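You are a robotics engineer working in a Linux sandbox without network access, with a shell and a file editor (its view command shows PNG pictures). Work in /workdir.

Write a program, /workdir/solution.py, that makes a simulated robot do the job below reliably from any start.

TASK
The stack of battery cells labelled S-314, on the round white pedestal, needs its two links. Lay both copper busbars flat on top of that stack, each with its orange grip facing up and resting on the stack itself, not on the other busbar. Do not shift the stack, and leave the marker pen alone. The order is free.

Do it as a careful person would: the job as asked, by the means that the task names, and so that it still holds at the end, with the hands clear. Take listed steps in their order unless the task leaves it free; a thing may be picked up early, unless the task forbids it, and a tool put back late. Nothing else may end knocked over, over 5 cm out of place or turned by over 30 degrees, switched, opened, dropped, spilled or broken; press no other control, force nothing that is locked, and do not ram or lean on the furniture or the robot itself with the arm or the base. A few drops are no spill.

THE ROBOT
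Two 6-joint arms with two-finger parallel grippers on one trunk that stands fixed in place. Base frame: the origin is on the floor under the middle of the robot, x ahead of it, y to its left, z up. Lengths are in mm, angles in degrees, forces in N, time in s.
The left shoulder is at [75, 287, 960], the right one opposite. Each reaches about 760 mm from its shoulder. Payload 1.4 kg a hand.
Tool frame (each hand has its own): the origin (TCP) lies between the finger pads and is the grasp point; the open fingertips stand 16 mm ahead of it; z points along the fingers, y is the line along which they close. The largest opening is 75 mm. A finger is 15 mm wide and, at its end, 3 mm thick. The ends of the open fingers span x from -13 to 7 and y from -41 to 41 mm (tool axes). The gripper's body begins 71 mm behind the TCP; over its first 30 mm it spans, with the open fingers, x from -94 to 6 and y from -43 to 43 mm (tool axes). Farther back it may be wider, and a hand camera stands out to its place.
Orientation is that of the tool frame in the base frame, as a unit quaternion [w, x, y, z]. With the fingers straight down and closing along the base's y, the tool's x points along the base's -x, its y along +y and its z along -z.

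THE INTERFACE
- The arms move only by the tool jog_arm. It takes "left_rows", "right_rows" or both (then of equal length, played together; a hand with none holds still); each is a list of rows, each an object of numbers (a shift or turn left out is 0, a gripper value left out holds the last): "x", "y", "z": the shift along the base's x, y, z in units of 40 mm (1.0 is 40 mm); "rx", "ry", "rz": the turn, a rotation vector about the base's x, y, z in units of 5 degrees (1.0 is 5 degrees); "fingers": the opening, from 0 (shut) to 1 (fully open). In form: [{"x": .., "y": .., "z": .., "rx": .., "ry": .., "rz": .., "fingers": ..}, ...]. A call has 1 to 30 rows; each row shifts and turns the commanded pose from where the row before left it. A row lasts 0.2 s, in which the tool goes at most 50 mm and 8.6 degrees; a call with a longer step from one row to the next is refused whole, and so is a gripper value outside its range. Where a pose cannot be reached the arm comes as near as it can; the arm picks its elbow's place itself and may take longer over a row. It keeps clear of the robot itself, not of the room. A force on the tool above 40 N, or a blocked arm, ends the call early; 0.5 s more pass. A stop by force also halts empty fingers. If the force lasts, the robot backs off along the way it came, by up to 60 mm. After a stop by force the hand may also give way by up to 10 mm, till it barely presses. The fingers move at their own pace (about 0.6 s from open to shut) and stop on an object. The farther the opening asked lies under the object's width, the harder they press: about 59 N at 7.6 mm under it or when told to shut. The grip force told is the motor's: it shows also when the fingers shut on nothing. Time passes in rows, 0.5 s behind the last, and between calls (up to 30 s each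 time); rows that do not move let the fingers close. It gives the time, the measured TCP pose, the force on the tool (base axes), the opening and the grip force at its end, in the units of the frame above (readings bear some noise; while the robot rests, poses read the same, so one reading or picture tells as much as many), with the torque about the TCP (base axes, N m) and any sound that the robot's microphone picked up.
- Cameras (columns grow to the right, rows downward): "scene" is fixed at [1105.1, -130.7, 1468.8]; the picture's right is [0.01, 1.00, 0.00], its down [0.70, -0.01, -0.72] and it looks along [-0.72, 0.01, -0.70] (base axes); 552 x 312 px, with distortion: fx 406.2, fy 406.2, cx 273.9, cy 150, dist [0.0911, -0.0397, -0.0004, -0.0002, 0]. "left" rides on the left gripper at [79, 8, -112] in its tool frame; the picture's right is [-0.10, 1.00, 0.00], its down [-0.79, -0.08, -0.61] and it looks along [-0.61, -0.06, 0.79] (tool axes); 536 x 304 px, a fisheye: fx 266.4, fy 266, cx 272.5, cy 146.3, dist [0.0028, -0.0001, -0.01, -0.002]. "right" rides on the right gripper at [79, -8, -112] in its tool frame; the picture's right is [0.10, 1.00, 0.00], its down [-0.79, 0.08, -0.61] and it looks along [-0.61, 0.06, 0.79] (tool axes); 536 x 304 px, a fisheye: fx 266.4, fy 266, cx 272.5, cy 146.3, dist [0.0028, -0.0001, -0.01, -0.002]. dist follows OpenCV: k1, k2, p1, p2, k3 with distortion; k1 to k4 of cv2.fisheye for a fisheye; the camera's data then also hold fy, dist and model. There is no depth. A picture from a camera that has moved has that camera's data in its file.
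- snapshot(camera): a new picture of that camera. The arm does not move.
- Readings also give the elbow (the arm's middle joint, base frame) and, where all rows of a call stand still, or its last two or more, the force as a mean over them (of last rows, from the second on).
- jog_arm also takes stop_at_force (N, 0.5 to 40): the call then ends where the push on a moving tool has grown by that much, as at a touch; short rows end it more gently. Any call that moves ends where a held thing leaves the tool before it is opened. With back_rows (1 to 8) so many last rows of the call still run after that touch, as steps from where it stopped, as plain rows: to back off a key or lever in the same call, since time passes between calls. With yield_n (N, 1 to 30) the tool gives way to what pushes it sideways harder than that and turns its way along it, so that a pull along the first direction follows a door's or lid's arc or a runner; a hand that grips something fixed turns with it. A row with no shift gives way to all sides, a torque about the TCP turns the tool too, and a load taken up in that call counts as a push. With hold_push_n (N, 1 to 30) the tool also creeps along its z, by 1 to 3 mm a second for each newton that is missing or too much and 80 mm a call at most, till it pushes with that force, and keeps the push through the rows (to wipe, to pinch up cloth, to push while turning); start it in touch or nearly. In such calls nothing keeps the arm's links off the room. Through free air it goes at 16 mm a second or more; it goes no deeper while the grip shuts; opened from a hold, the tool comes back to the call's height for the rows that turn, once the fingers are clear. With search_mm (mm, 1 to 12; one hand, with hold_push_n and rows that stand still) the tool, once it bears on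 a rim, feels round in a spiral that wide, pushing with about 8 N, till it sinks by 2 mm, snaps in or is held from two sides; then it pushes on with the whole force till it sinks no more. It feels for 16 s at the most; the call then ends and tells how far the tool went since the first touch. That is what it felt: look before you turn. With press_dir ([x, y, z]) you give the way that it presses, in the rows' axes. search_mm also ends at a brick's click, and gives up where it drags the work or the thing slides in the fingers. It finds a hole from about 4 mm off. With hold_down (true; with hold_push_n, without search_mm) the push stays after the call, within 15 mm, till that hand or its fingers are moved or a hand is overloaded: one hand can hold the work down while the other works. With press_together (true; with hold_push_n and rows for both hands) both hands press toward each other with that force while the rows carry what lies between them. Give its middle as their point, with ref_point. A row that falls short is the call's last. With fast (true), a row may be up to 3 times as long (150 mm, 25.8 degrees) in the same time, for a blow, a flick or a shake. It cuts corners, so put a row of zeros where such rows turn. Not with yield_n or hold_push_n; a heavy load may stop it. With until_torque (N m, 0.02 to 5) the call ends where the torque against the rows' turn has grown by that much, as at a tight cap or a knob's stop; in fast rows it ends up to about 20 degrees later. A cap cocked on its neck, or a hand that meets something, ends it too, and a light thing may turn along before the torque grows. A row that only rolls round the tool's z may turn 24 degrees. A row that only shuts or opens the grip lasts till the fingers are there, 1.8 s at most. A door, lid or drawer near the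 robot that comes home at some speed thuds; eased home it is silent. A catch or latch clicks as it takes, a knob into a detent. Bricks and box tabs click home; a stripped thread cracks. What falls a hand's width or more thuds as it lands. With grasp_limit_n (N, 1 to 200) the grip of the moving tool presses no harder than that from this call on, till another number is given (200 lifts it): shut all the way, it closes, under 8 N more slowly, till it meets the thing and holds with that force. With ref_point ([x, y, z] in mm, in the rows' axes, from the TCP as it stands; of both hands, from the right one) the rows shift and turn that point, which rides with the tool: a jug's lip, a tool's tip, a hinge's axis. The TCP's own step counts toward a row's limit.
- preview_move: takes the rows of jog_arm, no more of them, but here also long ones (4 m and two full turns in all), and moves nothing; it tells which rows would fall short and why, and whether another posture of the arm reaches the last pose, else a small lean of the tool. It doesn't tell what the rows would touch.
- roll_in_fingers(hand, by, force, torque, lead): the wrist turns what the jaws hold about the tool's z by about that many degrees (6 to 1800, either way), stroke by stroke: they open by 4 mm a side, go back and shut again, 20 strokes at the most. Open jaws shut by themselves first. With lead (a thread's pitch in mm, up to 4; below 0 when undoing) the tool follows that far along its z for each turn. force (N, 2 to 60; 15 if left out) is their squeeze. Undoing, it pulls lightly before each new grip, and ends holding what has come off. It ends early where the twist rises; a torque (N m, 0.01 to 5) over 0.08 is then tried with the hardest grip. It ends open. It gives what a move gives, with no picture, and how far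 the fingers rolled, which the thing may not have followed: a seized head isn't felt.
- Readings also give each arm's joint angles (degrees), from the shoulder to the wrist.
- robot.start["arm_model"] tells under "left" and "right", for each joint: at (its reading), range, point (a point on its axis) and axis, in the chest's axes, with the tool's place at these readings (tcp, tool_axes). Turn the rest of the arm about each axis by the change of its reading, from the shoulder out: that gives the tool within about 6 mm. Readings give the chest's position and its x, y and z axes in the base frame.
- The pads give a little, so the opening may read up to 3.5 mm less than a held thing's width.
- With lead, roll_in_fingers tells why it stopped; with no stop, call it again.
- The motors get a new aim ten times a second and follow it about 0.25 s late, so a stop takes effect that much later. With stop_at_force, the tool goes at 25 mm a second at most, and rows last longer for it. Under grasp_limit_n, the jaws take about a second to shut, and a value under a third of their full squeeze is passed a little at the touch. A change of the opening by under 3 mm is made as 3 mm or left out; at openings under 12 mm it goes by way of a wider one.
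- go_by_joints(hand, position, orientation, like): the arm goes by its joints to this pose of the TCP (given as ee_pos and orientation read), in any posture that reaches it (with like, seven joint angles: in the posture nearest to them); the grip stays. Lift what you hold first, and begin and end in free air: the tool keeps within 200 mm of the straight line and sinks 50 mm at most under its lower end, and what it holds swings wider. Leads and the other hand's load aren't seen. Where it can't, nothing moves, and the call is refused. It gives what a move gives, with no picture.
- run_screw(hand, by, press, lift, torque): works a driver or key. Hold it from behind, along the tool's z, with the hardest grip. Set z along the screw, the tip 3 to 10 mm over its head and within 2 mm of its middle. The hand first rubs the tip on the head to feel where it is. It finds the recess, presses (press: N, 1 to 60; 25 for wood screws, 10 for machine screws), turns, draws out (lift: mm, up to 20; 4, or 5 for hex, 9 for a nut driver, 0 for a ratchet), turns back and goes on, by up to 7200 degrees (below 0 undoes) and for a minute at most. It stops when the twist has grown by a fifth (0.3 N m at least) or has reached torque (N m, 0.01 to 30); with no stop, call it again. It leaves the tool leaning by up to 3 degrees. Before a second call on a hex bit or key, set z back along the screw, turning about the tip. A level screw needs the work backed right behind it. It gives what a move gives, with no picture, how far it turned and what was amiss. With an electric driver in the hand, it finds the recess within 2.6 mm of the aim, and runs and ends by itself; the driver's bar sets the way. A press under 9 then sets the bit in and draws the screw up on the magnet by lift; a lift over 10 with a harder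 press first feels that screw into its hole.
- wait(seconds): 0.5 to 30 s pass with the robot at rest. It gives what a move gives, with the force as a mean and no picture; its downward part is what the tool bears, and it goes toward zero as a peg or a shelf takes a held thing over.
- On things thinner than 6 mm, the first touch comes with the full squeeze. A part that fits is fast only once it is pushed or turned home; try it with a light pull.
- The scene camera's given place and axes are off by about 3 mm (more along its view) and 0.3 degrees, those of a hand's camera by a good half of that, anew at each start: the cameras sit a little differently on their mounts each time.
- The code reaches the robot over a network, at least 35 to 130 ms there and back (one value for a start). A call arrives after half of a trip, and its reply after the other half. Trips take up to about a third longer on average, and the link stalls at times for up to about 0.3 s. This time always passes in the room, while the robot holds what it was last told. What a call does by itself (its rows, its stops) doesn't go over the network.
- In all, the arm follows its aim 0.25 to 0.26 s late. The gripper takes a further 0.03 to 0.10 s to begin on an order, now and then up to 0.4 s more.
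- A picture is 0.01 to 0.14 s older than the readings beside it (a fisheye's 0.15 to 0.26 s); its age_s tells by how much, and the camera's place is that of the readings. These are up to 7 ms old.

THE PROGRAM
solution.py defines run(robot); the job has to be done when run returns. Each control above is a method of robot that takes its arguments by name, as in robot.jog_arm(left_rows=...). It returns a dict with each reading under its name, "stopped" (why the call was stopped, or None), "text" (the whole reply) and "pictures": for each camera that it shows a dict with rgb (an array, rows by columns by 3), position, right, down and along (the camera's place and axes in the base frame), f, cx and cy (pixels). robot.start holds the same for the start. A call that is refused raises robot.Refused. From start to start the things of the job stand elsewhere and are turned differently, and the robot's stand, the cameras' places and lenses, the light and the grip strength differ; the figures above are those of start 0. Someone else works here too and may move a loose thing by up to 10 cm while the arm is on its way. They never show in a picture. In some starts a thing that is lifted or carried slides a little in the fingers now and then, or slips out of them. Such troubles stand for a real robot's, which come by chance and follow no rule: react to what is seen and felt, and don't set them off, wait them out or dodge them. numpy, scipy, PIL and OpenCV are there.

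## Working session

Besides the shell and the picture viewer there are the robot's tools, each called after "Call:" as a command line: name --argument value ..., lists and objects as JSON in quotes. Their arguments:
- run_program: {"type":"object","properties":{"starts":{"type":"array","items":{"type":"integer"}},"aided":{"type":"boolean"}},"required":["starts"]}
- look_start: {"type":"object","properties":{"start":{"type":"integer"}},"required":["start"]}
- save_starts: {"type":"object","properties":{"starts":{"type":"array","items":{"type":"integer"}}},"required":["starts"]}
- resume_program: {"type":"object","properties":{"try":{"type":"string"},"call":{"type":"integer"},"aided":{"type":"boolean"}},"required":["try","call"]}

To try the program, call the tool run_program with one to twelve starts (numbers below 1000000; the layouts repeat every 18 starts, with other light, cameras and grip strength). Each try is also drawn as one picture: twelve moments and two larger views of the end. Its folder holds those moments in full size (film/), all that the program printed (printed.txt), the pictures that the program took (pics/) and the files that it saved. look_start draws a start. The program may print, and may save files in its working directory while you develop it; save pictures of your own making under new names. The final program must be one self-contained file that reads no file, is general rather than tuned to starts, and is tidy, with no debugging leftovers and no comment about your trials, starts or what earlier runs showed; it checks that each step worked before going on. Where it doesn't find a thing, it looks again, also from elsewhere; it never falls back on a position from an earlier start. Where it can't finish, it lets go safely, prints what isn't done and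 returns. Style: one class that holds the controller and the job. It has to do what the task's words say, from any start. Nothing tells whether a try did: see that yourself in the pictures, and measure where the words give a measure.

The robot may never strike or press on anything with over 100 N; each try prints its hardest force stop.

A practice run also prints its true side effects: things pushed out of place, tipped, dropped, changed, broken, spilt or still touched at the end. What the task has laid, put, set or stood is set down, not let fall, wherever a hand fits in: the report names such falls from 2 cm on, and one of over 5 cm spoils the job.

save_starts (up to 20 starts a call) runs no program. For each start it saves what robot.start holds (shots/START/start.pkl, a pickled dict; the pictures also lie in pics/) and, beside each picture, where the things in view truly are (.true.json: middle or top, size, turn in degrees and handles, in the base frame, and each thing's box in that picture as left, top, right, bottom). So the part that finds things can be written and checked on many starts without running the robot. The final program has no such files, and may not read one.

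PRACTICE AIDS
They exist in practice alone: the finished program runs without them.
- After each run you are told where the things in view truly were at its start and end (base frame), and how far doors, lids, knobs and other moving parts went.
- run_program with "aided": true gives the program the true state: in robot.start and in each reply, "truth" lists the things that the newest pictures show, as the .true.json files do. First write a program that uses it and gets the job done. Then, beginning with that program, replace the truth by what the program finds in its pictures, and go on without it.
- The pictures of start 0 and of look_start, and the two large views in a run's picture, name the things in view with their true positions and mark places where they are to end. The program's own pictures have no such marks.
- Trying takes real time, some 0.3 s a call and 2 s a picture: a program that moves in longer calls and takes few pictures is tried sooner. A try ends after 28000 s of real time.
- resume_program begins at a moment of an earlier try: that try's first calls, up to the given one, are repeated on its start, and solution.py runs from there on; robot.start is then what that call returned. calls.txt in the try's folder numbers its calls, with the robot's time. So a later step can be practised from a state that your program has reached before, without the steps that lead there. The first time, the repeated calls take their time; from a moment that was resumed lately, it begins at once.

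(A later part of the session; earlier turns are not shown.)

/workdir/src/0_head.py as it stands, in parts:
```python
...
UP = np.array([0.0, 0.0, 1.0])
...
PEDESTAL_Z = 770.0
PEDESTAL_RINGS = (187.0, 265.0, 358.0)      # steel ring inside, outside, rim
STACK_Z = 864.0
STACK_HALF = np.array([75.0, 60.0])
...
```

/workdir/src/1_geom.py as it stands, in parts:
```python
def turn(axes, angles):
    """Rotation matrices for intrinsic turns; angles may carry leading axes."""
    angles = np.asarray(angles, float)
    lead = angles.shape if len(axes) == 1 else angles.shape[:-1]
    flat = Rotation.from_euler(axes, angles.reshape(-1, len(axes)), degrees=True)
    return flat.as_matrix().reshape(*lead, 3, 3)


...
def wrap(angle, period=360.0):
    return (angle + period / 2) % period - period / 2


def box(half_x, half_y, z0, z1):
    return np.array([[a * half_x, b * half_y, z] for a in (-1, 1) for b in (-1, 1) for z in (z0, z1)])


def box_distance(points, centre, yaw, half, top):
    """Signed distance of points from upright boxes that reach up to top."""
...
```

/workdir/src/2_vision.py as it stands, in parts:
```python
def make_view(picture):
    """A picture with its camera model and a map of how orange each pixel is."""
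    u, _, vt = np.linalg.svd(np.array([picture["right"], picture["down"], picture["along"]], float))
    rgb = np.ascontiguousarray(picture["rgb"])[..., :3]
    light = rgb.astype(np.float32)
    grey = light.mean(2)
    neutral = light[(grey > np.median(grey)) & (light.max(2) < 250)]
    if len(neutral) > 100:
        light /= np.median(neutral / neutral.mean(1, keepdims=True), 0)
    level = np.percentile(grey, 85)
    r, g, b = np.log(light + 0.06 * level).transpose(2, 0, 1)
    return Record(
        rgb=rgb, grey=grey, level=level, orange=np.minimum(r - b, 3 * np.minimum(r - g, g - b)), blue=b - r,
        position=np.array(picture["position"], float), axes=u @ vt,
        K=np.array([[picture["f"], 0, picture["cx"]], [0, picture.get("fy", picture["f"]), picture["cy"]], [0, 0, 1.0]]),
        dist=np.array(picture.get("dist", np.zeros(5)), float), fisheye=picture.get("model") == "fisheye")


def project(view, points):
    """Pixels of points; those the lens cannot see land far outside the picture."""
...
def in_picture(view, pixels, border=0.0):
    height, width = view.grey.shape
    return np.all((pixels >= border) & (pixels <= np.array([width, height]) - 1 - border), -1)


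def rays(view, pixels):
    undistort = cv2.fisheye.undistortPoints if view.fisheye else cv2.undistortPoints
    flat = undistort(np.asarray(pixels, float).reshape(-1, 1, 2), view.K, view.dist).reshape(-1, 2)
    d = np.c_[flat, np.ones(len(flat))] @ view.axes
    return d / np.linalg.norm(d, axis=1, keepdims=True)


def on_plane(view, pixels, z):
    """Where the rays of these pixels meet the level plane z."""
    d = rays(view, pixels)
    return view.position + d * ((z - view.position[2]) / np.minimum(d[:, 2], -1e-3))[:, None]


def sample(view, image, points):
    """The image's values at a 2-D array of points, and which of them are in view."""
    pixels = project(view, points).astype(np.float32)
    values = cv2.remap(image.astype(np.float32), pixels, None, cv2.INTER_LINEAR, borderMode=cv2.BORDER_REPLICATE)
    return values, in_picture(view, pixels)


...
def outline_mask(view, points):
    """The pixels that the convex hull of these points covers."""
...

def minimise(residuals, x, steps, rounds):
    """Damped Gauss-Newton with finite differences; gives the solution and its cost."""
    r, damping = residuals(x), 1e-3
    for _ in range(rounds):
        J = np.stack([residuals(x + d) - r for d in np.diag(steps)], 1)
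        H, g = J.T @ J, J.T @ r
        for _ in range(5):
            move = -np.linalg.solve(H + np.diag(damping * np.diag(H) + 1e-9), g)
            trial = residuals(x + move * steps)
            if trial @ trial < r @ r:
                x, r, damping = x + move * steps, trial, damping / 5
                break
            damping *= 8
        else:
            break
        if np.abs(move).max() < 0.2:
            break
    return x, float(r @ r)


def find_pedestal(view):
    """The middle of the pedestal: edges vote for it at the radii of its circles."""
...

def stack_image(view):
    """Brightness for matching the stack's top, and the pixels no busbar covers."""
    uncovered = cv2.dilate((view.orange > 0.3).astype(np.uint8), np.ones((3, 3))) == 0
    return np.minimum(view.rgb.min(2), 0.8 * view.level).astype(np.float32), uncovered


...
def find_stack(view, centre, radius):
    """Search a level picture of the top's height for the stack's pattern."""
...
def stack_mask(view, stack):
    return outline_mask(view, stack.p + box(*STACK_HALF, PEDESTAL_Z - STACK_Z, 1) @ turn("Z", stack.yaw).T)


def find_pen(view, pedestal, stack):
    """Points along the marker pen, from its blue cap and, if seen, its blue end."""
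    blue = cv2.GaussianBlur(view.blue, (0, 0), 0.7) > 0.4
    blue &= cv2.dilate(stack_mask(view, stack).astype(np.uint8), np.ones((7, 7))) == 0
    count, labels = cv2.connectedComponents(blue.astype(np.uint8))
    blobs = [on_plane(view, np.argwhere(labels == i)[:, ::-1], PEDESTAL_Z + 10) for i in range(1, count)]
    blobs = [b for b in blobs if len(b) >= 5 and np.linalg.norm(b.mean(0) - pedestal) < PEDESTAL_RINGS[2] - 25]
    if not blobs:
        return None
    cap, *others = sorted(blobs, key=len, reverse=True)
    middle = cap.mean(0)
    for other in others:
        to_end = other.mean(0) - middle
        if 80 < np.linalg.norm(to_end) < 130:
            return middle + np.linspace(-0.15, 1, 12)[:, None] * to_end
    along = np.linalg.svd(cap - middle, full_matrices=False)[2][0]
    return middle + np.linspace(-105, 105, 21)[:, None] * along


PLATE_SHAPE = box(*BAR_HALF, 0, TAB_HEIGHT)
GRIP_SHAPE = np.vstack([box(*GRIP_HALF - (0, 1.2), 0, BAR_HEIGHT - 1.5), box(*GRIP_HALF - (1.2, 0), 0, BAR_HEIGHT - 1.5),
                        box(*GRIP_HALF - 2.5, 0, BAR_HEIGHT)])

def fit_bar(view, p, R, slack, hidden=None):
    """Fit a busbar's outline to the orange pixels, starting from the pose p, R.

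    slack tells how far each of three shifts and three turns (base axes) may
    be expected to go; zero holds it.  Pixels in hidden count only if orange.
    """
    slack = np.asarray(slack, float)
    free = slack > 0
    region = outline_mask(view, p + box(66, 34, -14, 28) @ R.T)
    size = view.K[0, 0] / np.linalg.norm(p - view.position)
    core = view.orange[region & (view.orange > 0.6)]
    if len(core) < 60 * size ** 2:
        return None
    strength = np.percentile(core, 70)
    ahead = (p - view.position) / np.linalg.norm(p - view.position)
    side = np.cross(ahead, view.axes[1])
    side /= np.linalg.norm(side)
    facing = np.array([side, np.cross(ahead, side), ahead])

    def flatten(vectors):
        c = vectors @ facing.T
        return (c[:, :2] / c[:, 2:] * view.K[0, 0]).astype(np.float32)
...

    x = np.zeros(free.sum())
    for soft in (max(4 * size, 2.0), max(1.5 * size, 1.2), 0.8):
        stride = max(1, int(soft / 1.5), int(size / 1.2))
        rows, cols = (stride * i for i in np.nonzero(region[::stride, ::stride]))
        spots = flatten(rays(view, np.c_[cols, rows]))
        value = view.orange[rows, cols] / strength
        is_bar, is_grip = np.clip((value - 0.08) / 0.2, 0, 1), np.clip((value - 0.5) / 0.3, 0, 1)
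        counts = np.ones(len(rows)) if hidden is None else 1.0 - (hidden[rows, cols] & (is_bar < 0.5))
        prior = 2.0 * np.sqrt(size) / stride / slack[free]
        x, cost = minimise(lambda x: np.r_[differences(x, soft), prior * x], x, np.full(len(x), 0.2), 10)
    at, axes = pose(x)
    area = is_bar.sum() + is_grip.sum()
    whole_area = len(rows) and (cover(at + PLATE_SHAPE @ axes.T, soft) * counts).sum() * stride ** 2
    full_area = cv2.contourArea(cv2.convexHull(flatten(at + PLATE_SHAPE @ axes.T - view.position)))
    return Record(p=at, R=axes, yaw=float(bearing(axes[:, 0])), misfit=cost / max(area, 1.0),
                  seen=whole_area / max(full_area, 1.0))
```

View /workdir/start0/pics/000_scene.png

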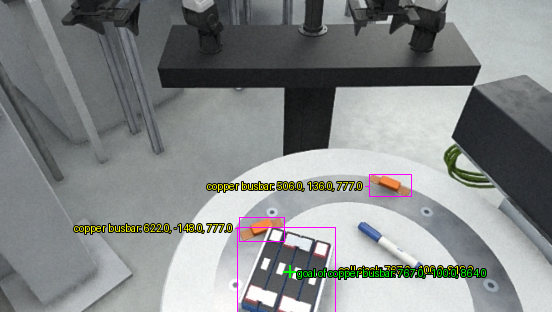

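```bash
cd /workdir && cat runs/007_start15/printed.txt | cut -c1-220; cat runs/007_start33/printed.txt | cut -c1-220; ls runs/007_start33 runs/007_start33/pics; python3 - <<'E'
import json
for s in range(18):
    T=json.load(open(f'shots/{s}/pics/000_scene.true.json'))['things']
    print(s,[ (t['name'][:8],[round(x) for x in t['centre'][:2]],round(t['yaw'])) for t in T if any(k in t['name'] for k in('stack','bus','pen')) ])
E
```

```text
PICK 0 end -10.0
  mv t=3.3 [453.5 -61.2 830.8] err [-0.4 -0.1 -1.2] [ 0.4 -0.  -0.2] Fz 2.0 w 66.1 ([509.0, -71.0, 777.0], -100.0, 0, [770.0, 784.0])
  fit [  7.9  -5.  -11.5] [0.7 5.6 0.2] 0.05 1.00 tip off [-64.1   3.5  48.8]
  mv t=5.6 [507.3 -74.3 804. ] err [-0.4 -1.3 -0.9] [-0.5  0.1  0.1] Fz 0.8 w 66.1 ([509.0, -71.0, 777.0], -100.0, 0, [770.0, 784.0])
  fit [ 9.1 -5.7 -8.4] [ 1.3  6.2 -0.2] 0.06 0.98 tip off [-9.2 -1.  23.9]
  mv t=7.2 [516.3 -76.4 779.8] err [2.2 3.1 2.7] [ 0.2 -0.4  0. ] Fz 0.8 w 66.1 ([511.0, -70.0, 777.0], -101.0, 0, [770.0, 784.0])
  fit [10.7 -4.8 -7.6] [ 1.1  5.  -0.4] 0.09 0.96 tip off [2.7 2.4 3.5]
  fingers 42.8 57.9 ([511.0, -67.0, 777.0], -100.0, 0, [770.0, 784.0])
  mv t=10.7 [519.4 -73.8 822.8] err [-1.9 -1.3 -4.7] [-0.5  0.9 -0.1] Fz -2.9 w 42.8 ([509.0, -69.0, 812.0], -100.0, 1, [804.0, 820.0])
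  held [11.7  0.6 16.4] [ 0.4  2.3 -0.2] 0.08 0.96
STOP stopped in row 6 (right hand): the held thing left the tool; the commanded pose is now the measured one
PICK 1 end 4.0
  mv t=14.7 [388.8  68.1 830.8] err [ 72.4 -73.4  95.4] [ 0.4  2.6 -4.5] Fz 0.7 w 66.4 ([445.0, 72.0, 777.0], 94.0, 0, [770.0, 784.0])
Traceback (most recent call last):
  File "solution.py", line 478, in run
    f=c.pick(hand,P,t['yaw'],head,end)
  File "solution.py", line 451, in pick
    f=self.sight(hand,P,Rb,True)
  File "solution.py", line 444, in sight
    i=min(ok,key=lambda i:np.linalg.norm(cen[i]-px));p=v.position+rays(v,cen[i])[0]*np.linalg.norm(p+7*UP-v.position)-7*UP
ValueError: min() iterable argument is empty
PICK 0 end -10.0
  mv t=3.3 [453.5 -61.2 830.8] err [-2.5 -1.  -1. ] [-0.   0.  -0.2] Fz 1.8 w 66.0 ([509.0, -71.0, 777.0], -100.0, 0, [770.0, 784.0])
  fit [  3.9  -0.7 -14.5] [1.4 5.9 0.5] 0.04 1.00 tip off [-62.1  -0.6  51.7]
  mv t=5.6 [504.  -71.2 801.3] err [ 1.8 -1.2 -0.1] [0.  0.2 0.1] Fz 0.6 w 66.0 ([509.0, -71.0, 777.0], -100.0, 0, [770.0, 784.0])
  fit [  4.3  -2.  -10.5] [ 1.6  6.5 -0.3] 0.06 0.98 tip off [-5.8 -0.4 24.3]
  mv t=7.2 [511.7 -72.9 777.4] err [3.2 2.2 5.2] [ 0.4 -0.7  0.1] Fz 3.0 w 66.0 ([511.0, -70.0, 777.0], -99.0, 0, [770.0, 784.0])
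  fit [  7.3  -0.9 -10. ] [1.6 5.3 1.2] 0.08 0.96 tip off [2.5 1.2 6. ]
  fingers 42.9 57.9 ([513.0, -65.0, 777.0], -99.0, 0, [770.0, 784.0])
  mv t=10.6 [516.1 -70.9 822.9] err [-2.  -2.2 -3.6] [-0.4  0.8 -0.4] Fz -2.2 w 42.9 ([510.0, -67.0, 813.0], -99.0, 1, [805.0, 820.0])
  held [13.8  3.6 17.4] [-1.   3.2 -1.4] 0.12 0.96
  mv t=14.0 [ 676.9 -141.8  930.3] err [ -8.1  -3.2 -18.5] [-0.9  2.9 -0.6] Fz -0.4 w 42.9 ([682.0, -138.0, 938.0], -54.0, 7, [926.0, 949.0])
  mv t=15.4 [ 676.9 -141.8  905.3] err [ 6.5  0.3 31.1] [ 0.6 -4.  -0.3] Fz 1.2 w 42.9 ([681.0, -138.0, 933.0], -54.0, 10, [920.0, 947.0])
  mv t=17.4 [ 676.9 -141.8  895.3] err [ -1.6  -1.6 -11.3] [-0.3  1.3 -0. ] Fz 1.8 w 42.9 ([672.0, -140.0, 876.0], -53.0, 5, [866.0, 887.0])
  mv t=18.4 [ 676.9 -141.8  888.3] err [-2.  -0.4 -3.8] [-0.1  0.7 -0. ] Fz -0.5 w 42.9 ([672.0, -140.0, 877.0], -53.0, 5, [866.0, 887.0])
  mv t=19.4 [ 676.9 -141.8  880.3] err [ 0.4 -0.3  4. ] [ 0.  -0.2  0. ] Fz -0.8 w 42.9 ([675.0, -139.0, 877.0], -53.0, 6, [866.0, 888.0])
  mv t=20.6 [ 676.9 -141.8  872.3] err [ 4.4  0.6 11.4] [ 0.5 -1.8  0.2] Fz 4.1 w 42.9 ([679.0, -137.0, 878.0], -53.0, 8, [866.0, 890.0])
  mv t=22.0 [ 676.9 -141.8  864.3] err [10.5  4.3 18.5] [ 1.4 -3.3 -0.2] Fz 2.3 w 42.9 ([686.0, -135.0, 878.0], -54.0, 9, [866.0, 890.0])
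  fingers 59.8 0.1 ([686.0, -135.0, 873.0], -54.0, 0, [866.0, 880.0])
  mv t=25.4 [ 589.5 -208.   938.6] err [3.9 0.6 1.6] [ 0.3 -0.8 -0.2] Fz 1.4 w 59.8 ([686.0, -135.0, 873.0], -54.0, 0, [866.0, 880.0])
PICK 1 end 4.0
  mv t=27.8 [388.8  68.1 830.8] err [ 64.7 -89.1 101. ] [ 0.2 -0.2  9.3] Fz -0.8 w 65.8 ([445.0, 72.0, 777.0], 94.0, 0, [770.0, 784.0])
  fit [ 192.6 -203.8   82.8] [ 6.   3.4 18.3] 0.35 0.61 tip off [-123.6  177.2   38.5]
  mv t=33.2 [ 579.9 -192.6  916.3] err [ 24.1  33.  -23.5] [-0.7 12.3 -2.1] Fz -0.4 w 65.8 ([445.0, 72.0, 777.0], 94.0, 0, [770.0, 784.0])
  fit [ 244.8 -205.2   84.4] [ 1.   4.7 28.3] 0.13 0.80 tip off [-84.9  26.7  14.2]
  mv t=35.0 [ 688.2 -178.7  878.5] err [-44.4  22.3  -5.5] [ 1.3  9.9 -6.7] Fz -0.1 w 65.8 ([445.0, 72.0, 777.0], 94.0, 0, [770.0, 784.0])
Traceback (most recent call last):
  File "solution.py", line 478, in run
    f=c.pick(hand,P,t['yaw'],head,end)
  File "solution.py", line 453, in pick
    p0,R0=self.pose(hand);E=f.R@Rb.T
                            ^^^
AttributeError: 'NoneType' object has no attribute 'R'
runs/007_start33:
calls.txt
film
film.png
pics
printed.txt
solution.py

runs/007_start33/pics:
000_left.json
000_left.png
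000_right.json
000_right.png
000_scene.json
000_scene.png
001_scene.json
001_scene.png
003_right.json
003_right.png
006_right.json
006_right.png
008_right.json
008_right.png
012_right.json
012_right.png
014_scene.json
014_scene.png
015_right.json
015_right.png
023_scene.json
023_scene.png
024_right.json
024_right.png
027_scene.json
027_scene.png
029_right.json
029_right.png
032_right.json
032_right.png
034_right.json
034_right.png
0 [('copper b', [622, -148], 113), ('cell sta', [767, -100], 161), ('copper b', [506, 136], 58)]
1 [('copper b', [535, 85], -168), ('cell sta', [650, -110], 56), ('copper b', [593, 160], -15)]
2 [('copper b', [483, -42], 127), ('cell sta', [692, -13], 99), ('copper b', [559, 112], 170), ('marker p', [667, 181], -135)]
3 [('copper b', [491, -65], 124), ('cell sta', [790, -177], -176), ('copper b', [469, 33], -131)]
4 [('copper b', [655, -211], -141), ('cell sta', [808, -135], 45), ('copper b', [579, -5], 84)]
5 [('copper b', [670, 50], 23), ('cell sta', [786, -48], -134), ('copper b', [508, 44], -121)]
6 [('copper b', [472, -37], -2), ('cell sta', [692, -27], 27), ('copper b', [537, 60], 85), ('marker p', [643, 77], -135)]
7 [('copper b', [530, 72], -60), ('cell sta', [681, -62], 80), ('copper b', [596, 107], 158)]
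8 [('copper b', [537, -99], -158), ('cell sta', [760, -70], -141), ('copper b', [624, 116], -135)]
9 [('copper b', [569, 57], 53), ('cell sta', [713, -107], 65), ('copper b', [549, 156], -78)]
10 [('copper b', [659, -18], -165), ('cell sta', [685, -225], 37), ('copper b', [579, 47], -101)]
11 [('copper b', [523, -34], 124), ('cell sta', [703, -130], 110), ('copper b', [491, 100], -150)]
12 [('copper b', [658, -218], -43), ('cell sta', [821, -185], -110), ('copper b', [540, -32], 160)]
13 [('copper b', [552, -15], -1), ('cell sta', [781, -27], 20), ('copper b', [513, 144], -105)]
14 [('copper b', [610, -61], -125), ('cell sta', [704, -149], 54), ('copper b', [550, 115], 118)]
15 [('copper b', [509, -71], -100), ('cell sta', [678, -141], 126), ('copper b', [445, 72], 94)]
16 [('copper b', [500, -63], -20), ('cell sta', [716, 52], -133), ('copper b', [536, 144], -16)]
17 [('copper b', [583, 76], -32), ('cell sta', [631, -97], -180), ('copper b', [433, 75], 176), ('marker p', [660, 189], -135)]
```

```bash
cd /workdir && cut -c1-260 runs/007_start33/calls.txt | sed -n 1,32p; cat > dev/lib.py <<'E'
import sys,pickle,json,time,os
for n in ('0_head','1_geom','2_vision','3_plan','4_job'):
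    if os.path.exists(f'/workdir/src/{n}.py'): exec(compile(open(f'/workdir/src/{n}.py').read(),n,'exec'))
np.set_printoptions(precision=1,suppress=True,linewidth=200)
def start(s): return pickle.load(open(f'/workdir/shots/{s}/start.pkl','rb'))
def truth(s): return json.load(open(f'/workdir/shots/{s}/pics/000_scene.true.json'))['things']
def picture(path):
    d=json.load(open(path[:-4]+'.json'));d['rgb']=cv2.imread(path)[...,::-1];return d
E
cd dev && python3 - <<'E'
exec(open('lib.py').read())
for s in range(18):
    d=start(s);v=make_view(d['pictures']['scene'])
    print(s,d['left_ee_pos'],d['right_ee_pos'],v.position,find_pedestal(v)[:2])
v=make_view(start(0)['pictures']['scene'])
for z in (900,950,1000,1050): print(z,on_plane(v,[[452,115],[527,75],[551,185]],z)[:,:2].ravel())
print(json.load(open('../runs/007_start33/pics/014_scene.json')))
E
```

```text
1 0.1 s snapshot
2 3.3 s jog_arm
3 3.4 s snapshot
4 5.6 s jog_arm
5 5.7 s snapshot
6 7.2 s jog_arm
7 7.2 s snapshot
8 8.8 s jog_arm
9 10.6 s jog_arm
10 10.7 s snapshot
11 14.0 s jog_arm
12 14.1 s snapshot
13 14.2 s snapshot
14 15.4 s jog_arm
15 17.4 s jog_arm
16 18.4 s jog_arm
17 19.4 s jog_arm
18 20.6 s jog_arm
19 22.0 s jog_arm
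20 22.1 s snapshot
21 22.2 s snapshot
22 23.2 s jog_arm
23 25.4 s jog_arm
24 25.4 s snapshot
25 27.8 s jog_arm
26 27.9 s snapshot
27 33.2 s jog_arm
28 33.3 s snapshot
29 35.0 s jog_arm
30 35.1 s snapshot
0 [254.4, 102.0, 1022.1] [250.4, -472.3, 1021.0] [1105.1 -130.7 1468.8] [736.  32.]
1 [248.4, 474.8, 1019.6] [264.9, -64.5, 1022.3] [ 884.8  672.3 1924.3] [780.  64.]
2 [301.3, 145.2, 1022.4] [266.8, -454.7, 1019.1] [1040.8  228.3 1415. ] [776.  -8.]
3 [256.3, 96.2, 1022.5] [301.5, -141.5, 1022.3] [1221.  -216.  1387.9] [764.   4.]
4 [257.3, 87.9, 1022.8] [286.4, -169.5, 1022.3] [1161.5  -53.8 1449.6] [776.  -4.]
5 [290.4, 160.6, 1021.7] [258.3, -89.6, 1021.9] [1046.2  239.8 1490.3] [740. 108.]
6 [297.6, 150.0, 1022.7] [300.2, -142.9, 1022.4] [ 910.6  -96.7 1560.2] [740.  40.]
7 [249.8, 472.8, 1020.4] [252.7, -104.0, 1022.3] [1106.9 -201.1 1410.9] [744. 176.]
8 [255.2, 92.7, 1022.8] [293.9, -155.6, 1022.7] [1162.1   65.3 1361.2] [736.  36.]
9 [250.8, 108.1, 1022.2] [300.9, -140.7, 1022.4] [1109.4 -290.8 1357.8] [784.  72.]
10 [263.0, 69.4, 1023.3] [293.1, -158.3, 1023.2] [1002.4   31.  1536.3] [732.  32.]
11 [251.9, 108.1, 1022.3] [253.3, -102.6, 1022.6] [1062.5 -408.  1329.6] [736.  36.]
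12 [263.5, 74.2, 1022.8] [321.5, -228.1, 1022.3] [1072.1 -377.3 1512.3] [740.  28.]
13 [289.0, 166.7, 1022.5] [251.4, -109.7, 1022.0] [1007.9  465.7 1342.8] [740.  36.]
14 [300.8, 145.0, 1022.6] [285.9, -171.1, 1021.9] [1062.8   91.7 1424.1] [808.  40.]
15 [258.8, 88.9, 1022.1] [300.2, -152.5, 1025.6] [1080.5  -51.6 1410.9] [740.  36.]
16 [287.9, 171.2, 1022.1] [254.2, -101.8, 1022.2] [1099.6  132.6 1390.4] [736.  36.]
17 [299.1, 144.7, 1022.8] [261.1, -75.6, 1022.8] [ 895.2 -277.2 1531. ] [740.  36.]
900 [415.2 261.5 268.9 482.3 615.  370.5]
950 [475.8 227.  342.4 428.5 658.  326.4]
1000 [536.5 192.6 415.9 374.6 701.1 282.4]
1050 [597.1 158.1 489.4 320.7 744.2 238.3]
{'position': [906.6, -262.8, 1554.0], 'right': [0.4067, 0.9135, 0.0], 'down': [0.7531, -0.3353, -0.566], 'along': [-0.5171, 0.2302, -0.8244], 'f': 384.7, 'cx': 273.9, 'cy': 150.0, 'fy': 384.6, 'dist': [0.0911, -0.0397, -0.0004, -0.0002, 0], 'model': 'radial', 'age_s': 0.099}
```

```bash
cd /workdir && cat dev/mont.py && python3 dev/mont.py 2 1 runs/007_start33/pics/014_scene.png runs/007_start33/pics/023_scene.png runs/007_start33/pics/008_right.png runs/007_start33/pics/024_right.png runs/007_start33/pics/027_scene.png start0/pics/000_left.png
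```

```text
import sys,cv2,numpy as np,glob
def mont(files,out,cols=3,scale=1):
    ims=[]
    for f in files:
        im=cv2.imread(f);c=np.zeros((312,552,3),np.uint8);h,w=min(312,im.shape[0]),min(552,im.shape[1]);c[:h,:w]=im[:h,:w]
        c=cv2.resize(c,None,fx=scale,fy=scale,interpolation=cv2.INTER_CUBIC)
        cv2.putText(c,f.split('/')[-1][:-4],(5,14),0,0.45,(0,0,255),1);ims.append(c)
    while len(ims)%cols: ims.append(np.zeros_like(ims[0]))
    cv2.imwrite(out,np.vstack([np.hstack(ims[i:i+cols]) for i in range(0,len(ims),cols)]))
if __name__=='__main__':
    mont(sys.argv[3:],'/workdir/m0.png',int(sys.argv[1]),float(sys.argv[2]))
```

View /workdir/m0.png

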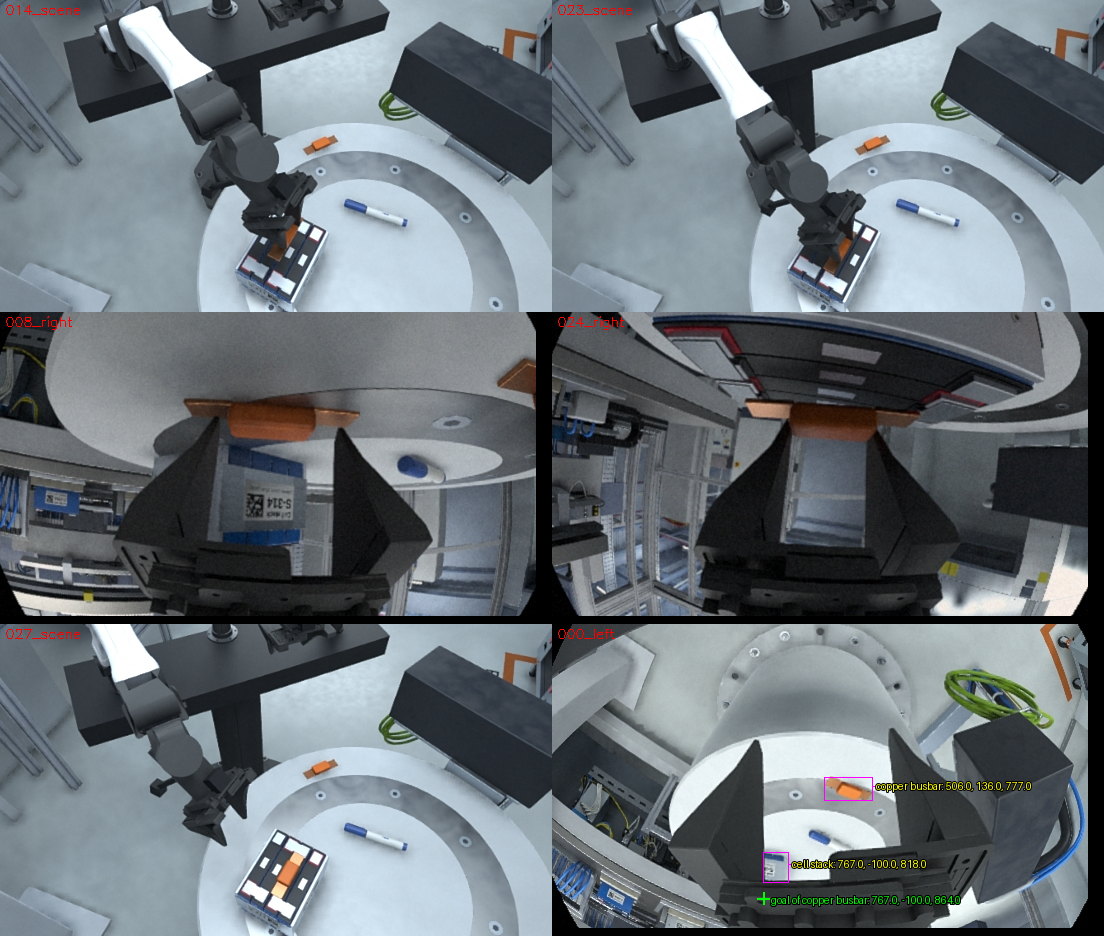

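```bash
cd /workdir/dev && python3 - <<'E'
exec(open('lib.py').read())
ims=[]
for s in (15,33,13,11):
    im=start(s)['pictures']['scene']['rgb'][...,::-1][0:220,352:552]
    im=np.clip((im/255.)**0.6*255,0,255).astype(np.uint8)
    im=cv2.resize(im,None,fx=2,fy=2,interpolation=cv2.INTER_CUBIC);ims.append(im)
cv2.imwrite('../m1.png',np.hstack(ims[:3]))
E
```

```text
(no output)
```

View /workdir/m1.png

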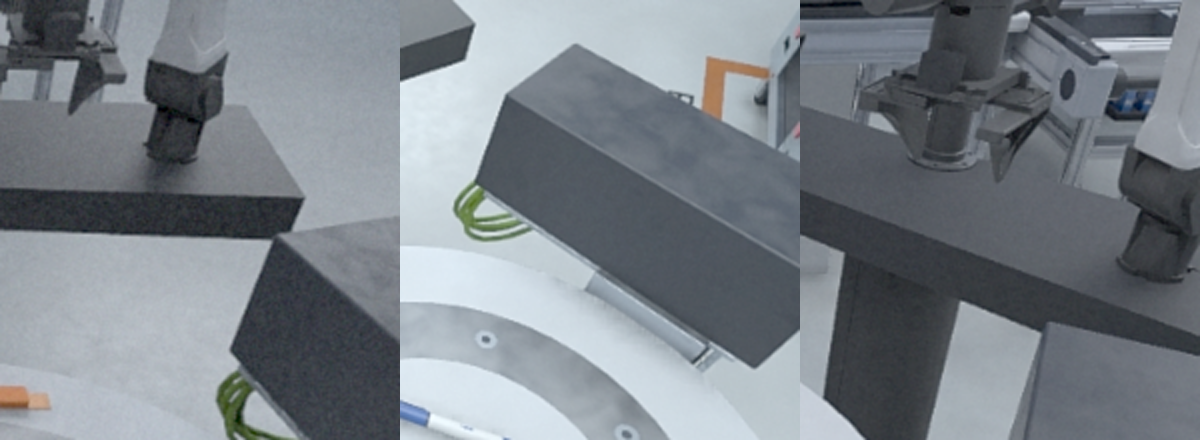

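```bash
cd /workdir/dev && python3 - <<'E'
exec(open('lib.py').read())
def tri(obs):
    A=np.zeros((3,3));b=np.zeros(3)
    for s,px in obs:
        v=make_view(start(s)['pictures']['scene']);d=rays(v,[px])[0];M=np.eye(3)-np.outer(d,d);A+=M;b+=M@v.position
    return np.linalg.solve(A,b)
top=tri([(15,(489.5,118)),(33,(405.5,47.5))]);bot=tri([(15,(468,175)),(33,(390.5,91))]);print(top,bot)
v=make_view(start(33)['pictures']['scene'])
print(on_plane(v,[[352+87,22]],top[2]),on_plane(v,[[352+177,184]],bot[2]))
E
```

```text
[387.8 300.3 948.8] [390.6 300.6 807.8]
[[347.6 420.4 948.8]] [[743.6 411.6 807.8]]
```

Call:
save_starts --starts '[36,37,38,39,40,41,42,43,44,45,46,47,48,49,50,51,52,53,54,55]'

```text
shots/36: start.pkl, pics/000_scene.true.json, pics/000_right.true.json, pics/000_left.true.json
shots/37: start.pkl, pics/000_scene.true.json, pics/000_right.true.json, pics/000_left.true.json
shots/38: start.pkl, pics/000_scene.true.json, pics/000_right.true.json, pics/000_left.true.json
shots/39: start.pkl, pics/000_scene.true.json, pics/000_right.true.json, pics/000_left.true.json
shots/40: start.pkl, pics/000_scene.true.json, pics/000_right.true.json, pics/000_left.true.json
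shots/41: start.pkl, pics/000_scene.true.json, pics/000_right.true.json, pics/000_left.true.json
shots/42: start.pkl, pics/000_scene.true.json, pics/000_right.true.json, pics/000_left.true.json
shots/43: start.pkl, pics/000_scene.true.json, pics/000_right.true.json, pics/000_left.true.json
shots/44: start.pkl, pics/000_scene.true.json, pics/000_right.true.json, pics/000_left.true.json
shots/45: start.pkl, pics/000_scene.true.json, pics/000_right.true.json, pics/000_left.true.json
shots/46: start.pkl, pics/000_scene.true.json, pics/000_right.true.json, pics/000_left.true.json
shots/47: start.pkl, pics/000_scene.true.json, pics/000_right.true.json, pics/000_left.true.json
shots/48: start.pkl, pics/000_scene.true.json, pics/000_right.true.json, pics/000_left.true.json
shots/49: start.pkl, pics/000_scene.true.json, pics/000_right.true.json, pics/000_left.true.json
shots/50: start.pkl, pics/000_scene.true.json, pics/000_right.true.json, pics/000_left.true.json
shots/51: start.pkl, pics/000_scene.true.json, pics/000_right.true.json, pics/000_left.true.json
shots/52: start.pkl, pics/000_scene.true.json, pics/000_right.true.json, pics/000_left.true.json
shots/53: start.pkl, pics/000_scene.true.json, pics/000_right.true.json, pics/000_left.true.json
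shots/54: start.pkl, pics/000_scene.true.json, pics/000_right.true.json, pics/000_left.true.json
shots/55: start.pkl, pics/000_scene.true.json, pics/000_right.true.json, pics/000_left.true.json
```

Call:
save_starts --starts '[56,57,58,59,60,61,62,63,64,65,66,67,68,69,70,71,72,73,74,75]'

```text
shots/56: start.pkl, pics/000_scene.true.json, pics/000_right.true.json, pics/000_left.true.json
shots/57: start.pkl, pics/000_scene.true.json, pics/000_right.true.json, pics/000_left.true.json
shots/58: start.pkl, pics/000_scene.true.json, pics/000_right.true.json, pics/000_left.true.json
shots/59: start.pkl, pics/000_scene.true.json, pics/000_right.true.json, pics/000_left.true.json
shots/60: start.pkl, pics/000_scene.true.json, pics/000_right.true.json, pics/000_left.true.json
shots/61: start.pkl, pics/000_scene.true.json, pics/000_right.true.json, pics/000_left.true.json
shots/62: start.pkl, pics/000_scene.true.json, pics/000_right.true.json, pics/000_left.true.json
shots/63: start.pkl, pics/000_scene.true.json, pics/000_right.true.json, pics/000_left.true.json
shots/64: start.pkl, pics/000_scene.true.json, pics/000_right.true.json, pics/000_left.true.json
shots/65: start.pkl, pics/000_scene.true.json, pics/000_right.true.json, pics/000_left.true.json
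shots/66: start.pkl, pics/000_scene.true.json, pics/000_right.true.json, pics/000_left.true.json
shots/67: start.pkl, pics/000_scene.true.json, pics/000_right.true.json, pics/000_left.true.json
shots/68: start.pkl, pics/000_scene.true.json, pics/000_right.true.json, pics/000_left.true.json
shots/69: start.pkl, pics/000_scene.true.json, pics/000_right.true.json, pics/000_left.true.json
shots/70: start.pkl, pics/000_scene.true.json, pics/000_right.true.json, pics/000_left.true.json
shots/71: start.pkl, pics/000_scene.true.json, pics/000_right.true.json, pics/000_left.true.json
shots/72: start.pkl, pics/000_scene.true.json, pics/000_right.true.json, pics/000_left.true.json
shots/73: start.pkl, pics/000_scene.true.json, pics/000_right.true.json, pics/000_left.true.json
shots/74: start.pkl, pics/000_scene.true.json, pics/000_right.true.json, pics/000_left.true.json
shots/75: start.pkl, pics/000_scene.true.json, pics/000_right.true.json, pics/000_left.true.json
```

Call:
save_starts --starts '[76,77,78,79,80,81,82,83,84,85,86,87,88,89,90,91,92,93,94,95]'

```text
shots/76: start.pkl, pics/000_scene.true.json, pics/000_right.true.json, pics/000_left.true.json
shots/77: start.pkl, pics/000_scene.true.json, pics/000_right.true.json, pics/000_left.true.json
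shots/78: start.pkl, pics/000_scene.true.json, pics/000_right.true.json, pics/000_left.true.json
shots/79: start.pkl, pics/000_scene.true.json, pics/000_right.true.json, pics/000_left.true.json
shots/80: start.pkl, pics/000_scene.true.json, pics/000_right.true.json, pics/000_left.true.json
shots/81: start.pkl, pics/000_scene.true.json, pics/000_right.true.json, pics/000_left.true.json
shots/82: start.pkl, pics/000_scene.true.json, pics/000_right.true.json, pics/000_left.true.json
shots/83: start.pkl, pics/000_scene.true.json, pics/000_right.true.json, pics/000_left.true.json
shots/84: start.pkl, pics/000_scene.true.json, pics/000_right.true.json, pics/000_left.true.json
shots/85: start.pkl, pics/000_scene.true.json, pics/000_right.true.json, pics/000_left.true.json
shots/86: start.pkl, pics/000_scene.true.json, pics/000_right.true.json, pics/000_left.true.json
shots/87: start.pkl, pics/000_scene.true.json, pics/000_right.true.json, pics/000_left.true.json
shots/88: start.pkl, pics/000_scene.true.json, pics/000_right.true.json, pics/000_left.true.json
shots/89: start.pkl, pics/000_scene.true.json, pics/000_right.true.json, pics/000_left.true.json
shots/90: start.pkl, pics/000_scene.true.json, pics/000_right.true.json, pics/000_left.true.json
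shots/91: start.pkl, pics/000_scene.true.json, pics/000_right.true.json, pics/000_left.true.json
shots/92: start.pkl, pics/000_scene.true.json, pics/000_right.true.json, pics/000_left.true.json
shots/93: start.pkl, pics/000_scene.true.json, pics/000_right.true.json, pics/000_left.true.json
shots/94: start.pkl, pics/000_scene.true.json, pics/000_right.true.json, pics/000_left.true.json
shots/95: start.pkl, pics/000_scene.true.json, pics/000_right.true.json, pics/000_left.true.json
```

Call:
save_starts --starts '[96,97,98,99,100,101,102,103,104,105,106,107,108,109,110,111,112,113,114,115]'

```text
shots/96: start.pkl, pics/000_scene.true.json, pics/000_right.true.json, pics/000_left.true.json
shots/97: start.pkl, pics/000_scene.true.json, pics/000_right.true.json, pics/000_left.true.json
shots/98: start.pkl, pics/000_scene.true.json, pics/000_right.true.json, pics/000_left.true.json
shots/99: start.pkl, pics/000_scene.true.json, pics/000_right.true.json, pics/000_left.true.json
shots/100: start.pkl, pics/000_scene.true.json, pics/000_right.true.json, pics/000_left.true.json
shots/101: start.pkl, pics/000_scene.true.json, pics/000_right.true.json, pics/000_left.true.json
shots/102: start.pkl, pics/000_scene.true.json, pics/000_right.true.json, pics/000_left.true.json
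shots/103: start.pkl, pics/000_scene.true.json, pics/000_right.true.json, pics/000_left.true.json
shots/104: start.pkl, pics/000_scene.true.json, pics/000_right.true.json, pics/000_left.true.json
shots/105: start.pkl, pics/000_scene.true.json, pics/000_right.true.json, pics/000_left.true.json
shots/106: start.pkl, pics/000_scene.true.json, pics/000_right.true.json, pics/000_left.true.json
shots/107: start.pkl, pics/000_scene.true.json, pics/000_right.true.json, pics/000_left.true.json
shots/108: start.pkl, pics/000_scene.true.json, pics/000_right.true.json, pics/000_left.true.json
shots/109: start.pkl, pics/000_scene.true.json, pics/000_right.true.json, pics/000_left.true.json
shots/110: start.pkl, pics/000_scene.true.json, pics/000_right.true.json, pics/000_left.true.json
shots/111: start.pkl, pics/000_scene.true.json, pics/000_right.true.json, pics/000_left.true.json
shots/112: start.pkl, pics/000_scene.true.json, pics/000_right.true.json, pics/000_left.true.json
shots/113: start.pkl, pics/000_scene.true.json, pics/000_right.true.json, pics/000_left.true.json
shots/114: start.pkl, pics/000_scene.true.json, pics/000_right.true.json, pics/000_left.true.json
shots/115: start.pkl, pics/000_scene.true.json, pics/000_right.true.json, pics/000_left.true.json
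```

```bash
cd /workdir && python3 - <<'E'
import re
s=open('src/0_head.py').read()
s=s.replace("STACK_Z = 864.0","STACK_Z = 866.0")
open('src/0_head.py','w').write(s)
s=open('src/2_vision.py').read()
s=s.replace('''def stack_image(view):
    """Brightness for matching the stack's top, and the pixels no busbar covers."""
    uncovered = cv2.dilate((view.orange > 0.3).astype(np.uint8), np.ones((3, 3))) == 0
    return np.minimum(view.rgb.min(2), 0.8 * view.level).astype(np.float32), uncovered
''','''def stack_image(view):
    """Brightness for matching the stack's top, and the pixels that nothing covers."""
    return np.minimum(view.rgb.min(2), 0.8 * view.level).astype(np.float32), ~grow(view.orange > 0.3, 1) & ~view.covered
''')
s=s.replace('''        rgb=rgb, grey=grey, level=level, orange=np.minimum(r - b, 3 * np.minimum(r - g, g - b)), blue=b - r,
''','''        rgb=rgb, grey=grey, level=level, covered=np.zeros(grey.shape, bool),
        orange=np.minimum(r - b, 3 * np.minimum(r - g, g - b)), blue=b - r,
''')
s=s.replace('''def minimise(''','''def grow(mask, pixels):
    return cv2.dilate(mask.astype(np.uint8), np.ones((2 * pixels + 1,) * 2)) > 0


def minimise(''')
s=s.replace('''    blue = cv2.GaussianBlur(view.blue, (0, 0), 0.7) > 0.4
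    blue &= cv2.dilate(stack_mask(view, stack).astype(np.uint8), np.ones((7, 7))) == 0
''','''    blue = (cv2.GaussianBlur(view.blue, (0, 0), 0.7) > 0.4) & ~grow(stack_mask(view, stack), 3)
''')
s=s.replace('''def fit_bar(view, p, R, slack, hidden=None):''','''def bar_mask(view, bar):
    return outline_mask(view, bar.p + PLATE_SHAPE @ bar.R.T) | outline_mask(view, bar.p + GRIP_SHAPE @ bar.R.T)


def fit_bar(view, p, R, slack, hidden, others=()):''')
s=s.replace('''    be expected to go; zero holds it.  Pixels in hidden count only if orange.
''','''    be expected to go; zero holds it.  Pixels in hidden count only if orange,
    those of the other busbars not at all.
''')
s=s.replace('''    region = outline_mask(view, p + box(66, 34, -14, 28) @ R.T)
    size = view.K[0, 0] / np.linalg.norm(p - view.position)
''','''    size = view.K[0, 0] / np.linalg.norm(p - view.position)
    region = outline_mask(view, p + box(66, 34, -14, 28) @ R.T)
    for other in others:
        region &= ~grow(bar_mask(view, other), int(np.ceil(2 * size)))
''')
s=s.replace("counts = np.ones(len(rows)) if hidden is None else 1.0 - (hidden[rows, cols] & (is_bar < 0.5))","counts = 1.0 - (hidden[rows, cols] & (is_bar < 0.5))")
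s=s.rstrip()+'''


def margin_on_stack(stack, points):
    """How far inside the edge of the stack's top these points lie."""
    return -box_distance(points, stack.p, stack.yaw, STACK_HALF, np.inf)


def find_bars(view, pedestal, stack):
    """The busbars on the pedestal and on the stack: orange pixels vote for a pose, which is then fitted."""
    probes = np.array([(x, y, 7, 1.0) for x in (-18, -6, 6, 18) for y in (-9, 0, 9)]
                      + [(x, y, 2, 1.0) for x in (-40, -30, 30, 40) for y in (-7, 7)]
                      + [(x, y, 7, -0.5) for x in (-36, -12, 12, 36) for y in (-22, 22)])
    turns = turn("Z", np.arange(0, 180, 15.0))
    top = outline_mask(view, stack.p + box(*STACK_HALF - 4, 0, 0) @ turn("Z", stack.yaw).T)
    hidden = {PEDESTAL_Z: stack_mask(view, stack) | view.covered, STACK_Z: view.covered}
    unexplained = np.clip(cv2.GaussianBlur(view.orange, (0, 0), 0.6) / 0.7, 0, 1.3)

    def fit(p, R, others):
        return fit_bar(view, p, R, (30, 30, 0, 0, 0, 60), hidden[p[2]], others)

    bars = []
    for _ in range(4):
        pixels = np.argwhere(unexplained > 0.9)[:, ::-1]
        votes = []
        for z in hidden if len(pixels) else ():
            spots = on_plane(view, pixels, z + 7) - 7 * UP
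            spots[:, 2] = z
            if z == STACK_Z:
                spots = spots[margin_on_stack(stack, spots) > 0]
            else:
                spots = spots[np.linalg.norm(spots - pedestal, axis=1) < PEDESTAL_RINGS[2] + 15]
            spots = spots[::len(spots) // 500 + 1]
            for R in turns if len(spots) else ():
                image = unexplained if z == STACK_Z else unexplained * ~top
                score = sample(view, image, spots[:, None] + probes[:, :3] @ R.T)[0] @ probes[:, 3]
                votes.append(Record(score=score.max(), p=spots[score.argmax()], R=R))
        best = max(votes, key=lambda vote: vote.score, default=None)
        if best is None or best.score < 6 or len(bars) == 2:
            break
        bar = fit(best.p, best.R, bars)
        unexplained[grow(bar_mask(view, bar or best), 2)] = 0
        bars += [bar] if bar else []
    for i in (0, 1, 0) if len(bars) == 2 else ():
        bars[i] = fit(bars[i].p, bars[i].R, [bars[1 - i]]) or bars[i]
    return [bar for bar in bars if bar.misfit < 0.6]
'''
open('src/2_vision.py','w').write(s)
E
cat > dev/t2.py <<'E'
exec(open('/workdir/dev/lib.py').read())
for s in range(int(sys.argv[1]),int(sys.argv[2])):
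    v=make_view(start(s)['pictures']['scene']);T=truth(s)
    t=[x for x in T if 'stack' in x['name']]
    t0=time.time();ped=find_pedestal(v);st=find_stack(v,ped,330) if ped is not None else None
    if st is None: print(s,'NO STACK',ped,t);continue
    t=t[0];pen=find_pen(v,ped,st);t1=time.time()
    bars=find_bars(v,ped,st)
    e=st.p[:2]-t['centre'][:2]
    vis=in_picture(v,project(v,st.p+box(45,45,0,14)),2).mean()
    o=f'{s} st {e} {wrap(st.yaw-t["yaw"]):.1f} {st.score:.2f} vis {vis:.2f} pen {None if pen is None else len(pen)} n={len(bars)}'
    bad=len(bars)!=2 or st.score<.85 or vis<1 or pen is None
    for b in T:
        if 'bus' in b['name'] and bars:
            f=min(bars,key=lambda f:np.linalg.norm(f.p[:2]-b['centre'][:2]));d=f.p[:2]-b['centre'][:2]-e;dy=wrap(f.yaw-b["yaw"],180)
            o+=f' | {d} {f.p[2]:.0f} {dy:.1f} {f.misfit:.2f} {f.seen:.2f}'
            bad|=np.linalg.norm(d)>6 or abs(dy)>3 or f.misfit>.17
    if bad or len(sys.argv)>3: print(o,f'{t1-t0:.1f} {time.time()-t1:.1f}')
E
(python3 dev/t2.py 0 58 > /tmp/a.txt & python3 dev/t2.py 58 116 > /tmp/b.txt; wait; cat /tmp/a.txt /tmp/b.txt)
```

```text
42 st [ 3.3 -0.4] 0.3 0.90 vis 1.00 pen None n=2 | [3.8 1.5] 770 -1.3 0.10 1.04 | [-61.2 -95.5] 770 -88.3 0.10 1.04 0.4 0.1
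49 st [-14.2   5.6] 0.6 0.93 vis 1.00 pen 21 n=2 | [-4.9  2. ] 770 -1.3 0.09 1.03 | [-5.3  4.1] 770 0.7 0.09 1.02 0.5 0.1
77 st [ 14.1 -10.5] 0.1 0.89 vis 1.00 pen 12 n=2 | [-3.   2.3] 770 -1.1 0.08 1.17 | [-6.4  3.1] 770 0.5 0.06 1.13 0.3 0.1
79 st [-2.5 -1. ] 0.4 0.94 vis 1.00 pen 12 n=2 | [-1.7  0.6] 770 3.4 0.06 0.80 | [-1.7  0.5] 770 -0.5 0.09 1.11 0.3 0.1
87 st [-8.   1.5] 0.6 0.95 vis 1.00 pen 12 n=2 | [-3.9  0.5] 770 0.3 0.09 1.03 | [-6.3  1.1] 770 -0.1 0.09 1.09 0.3 0.1
94 st [-6.6  8.5] 0.1 0.94 vis 1.00 pen 21 n=2 | [-4.2 -0.2] 770 -0.2 0.07 1.11 | [-6.4  3.9] 770 0.9 0.06 1.03 0.4 0.1
100 st [ 5.2 -1.8] 0.2 0.92 vis 1.00 pen None n=2 | [0.5 0.8] 770 -1.3 0.08 1.19 | [-0.3  1.7] 770 -0.1 0.08 1.19 0.4 0.1
114 st [-3.1 -1.8] 0.4 0.94 vis 1.00 pen None n=2 | [-0.7  0.4] 770 -0.5 0.10 1.04 | [-0.2  0.3] 770 1.7 0.11 0.71 0.3 0.1
```

```bash
cd /workdir && python3 dev/mont.py 2 1 shots/42/pics/000_scene.png shots/100/pics/000_scene.png shots/114/pics/000_scene.png shots/79/pics/000_scene.png; python3 -c "
import json
for s in (42,100,114): print([(t['name'],t['centre']) for t in json.load(open(f'shots/{s}/pics/000_scene.true.json'))['things']])"
```

```text
[('copper busbar', [472.0, -37.0, 777.0]), ('cell stack', [692.0, -27.0, 818.0]), ('copper busbar', [537.0, 60.0, 777.0]), ('marker pen', [643.0, 77.0, 779.0])]
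[('copper busbar', [659.0, -18.0, 777.0]), ('cell stack', [685.0, -226.0, 818.0]), ('copper busbar', [579.0, 47.0, 777.0])]
[('copper busbar', [472.0, -37.0, 777.0]), ('cell stack', [692.0, -27.0, 818.0]), ('copper busbar', [537.0, 60.0, 777.0]), ('marker pen', [643.0, 77.0, 779.0])]
```

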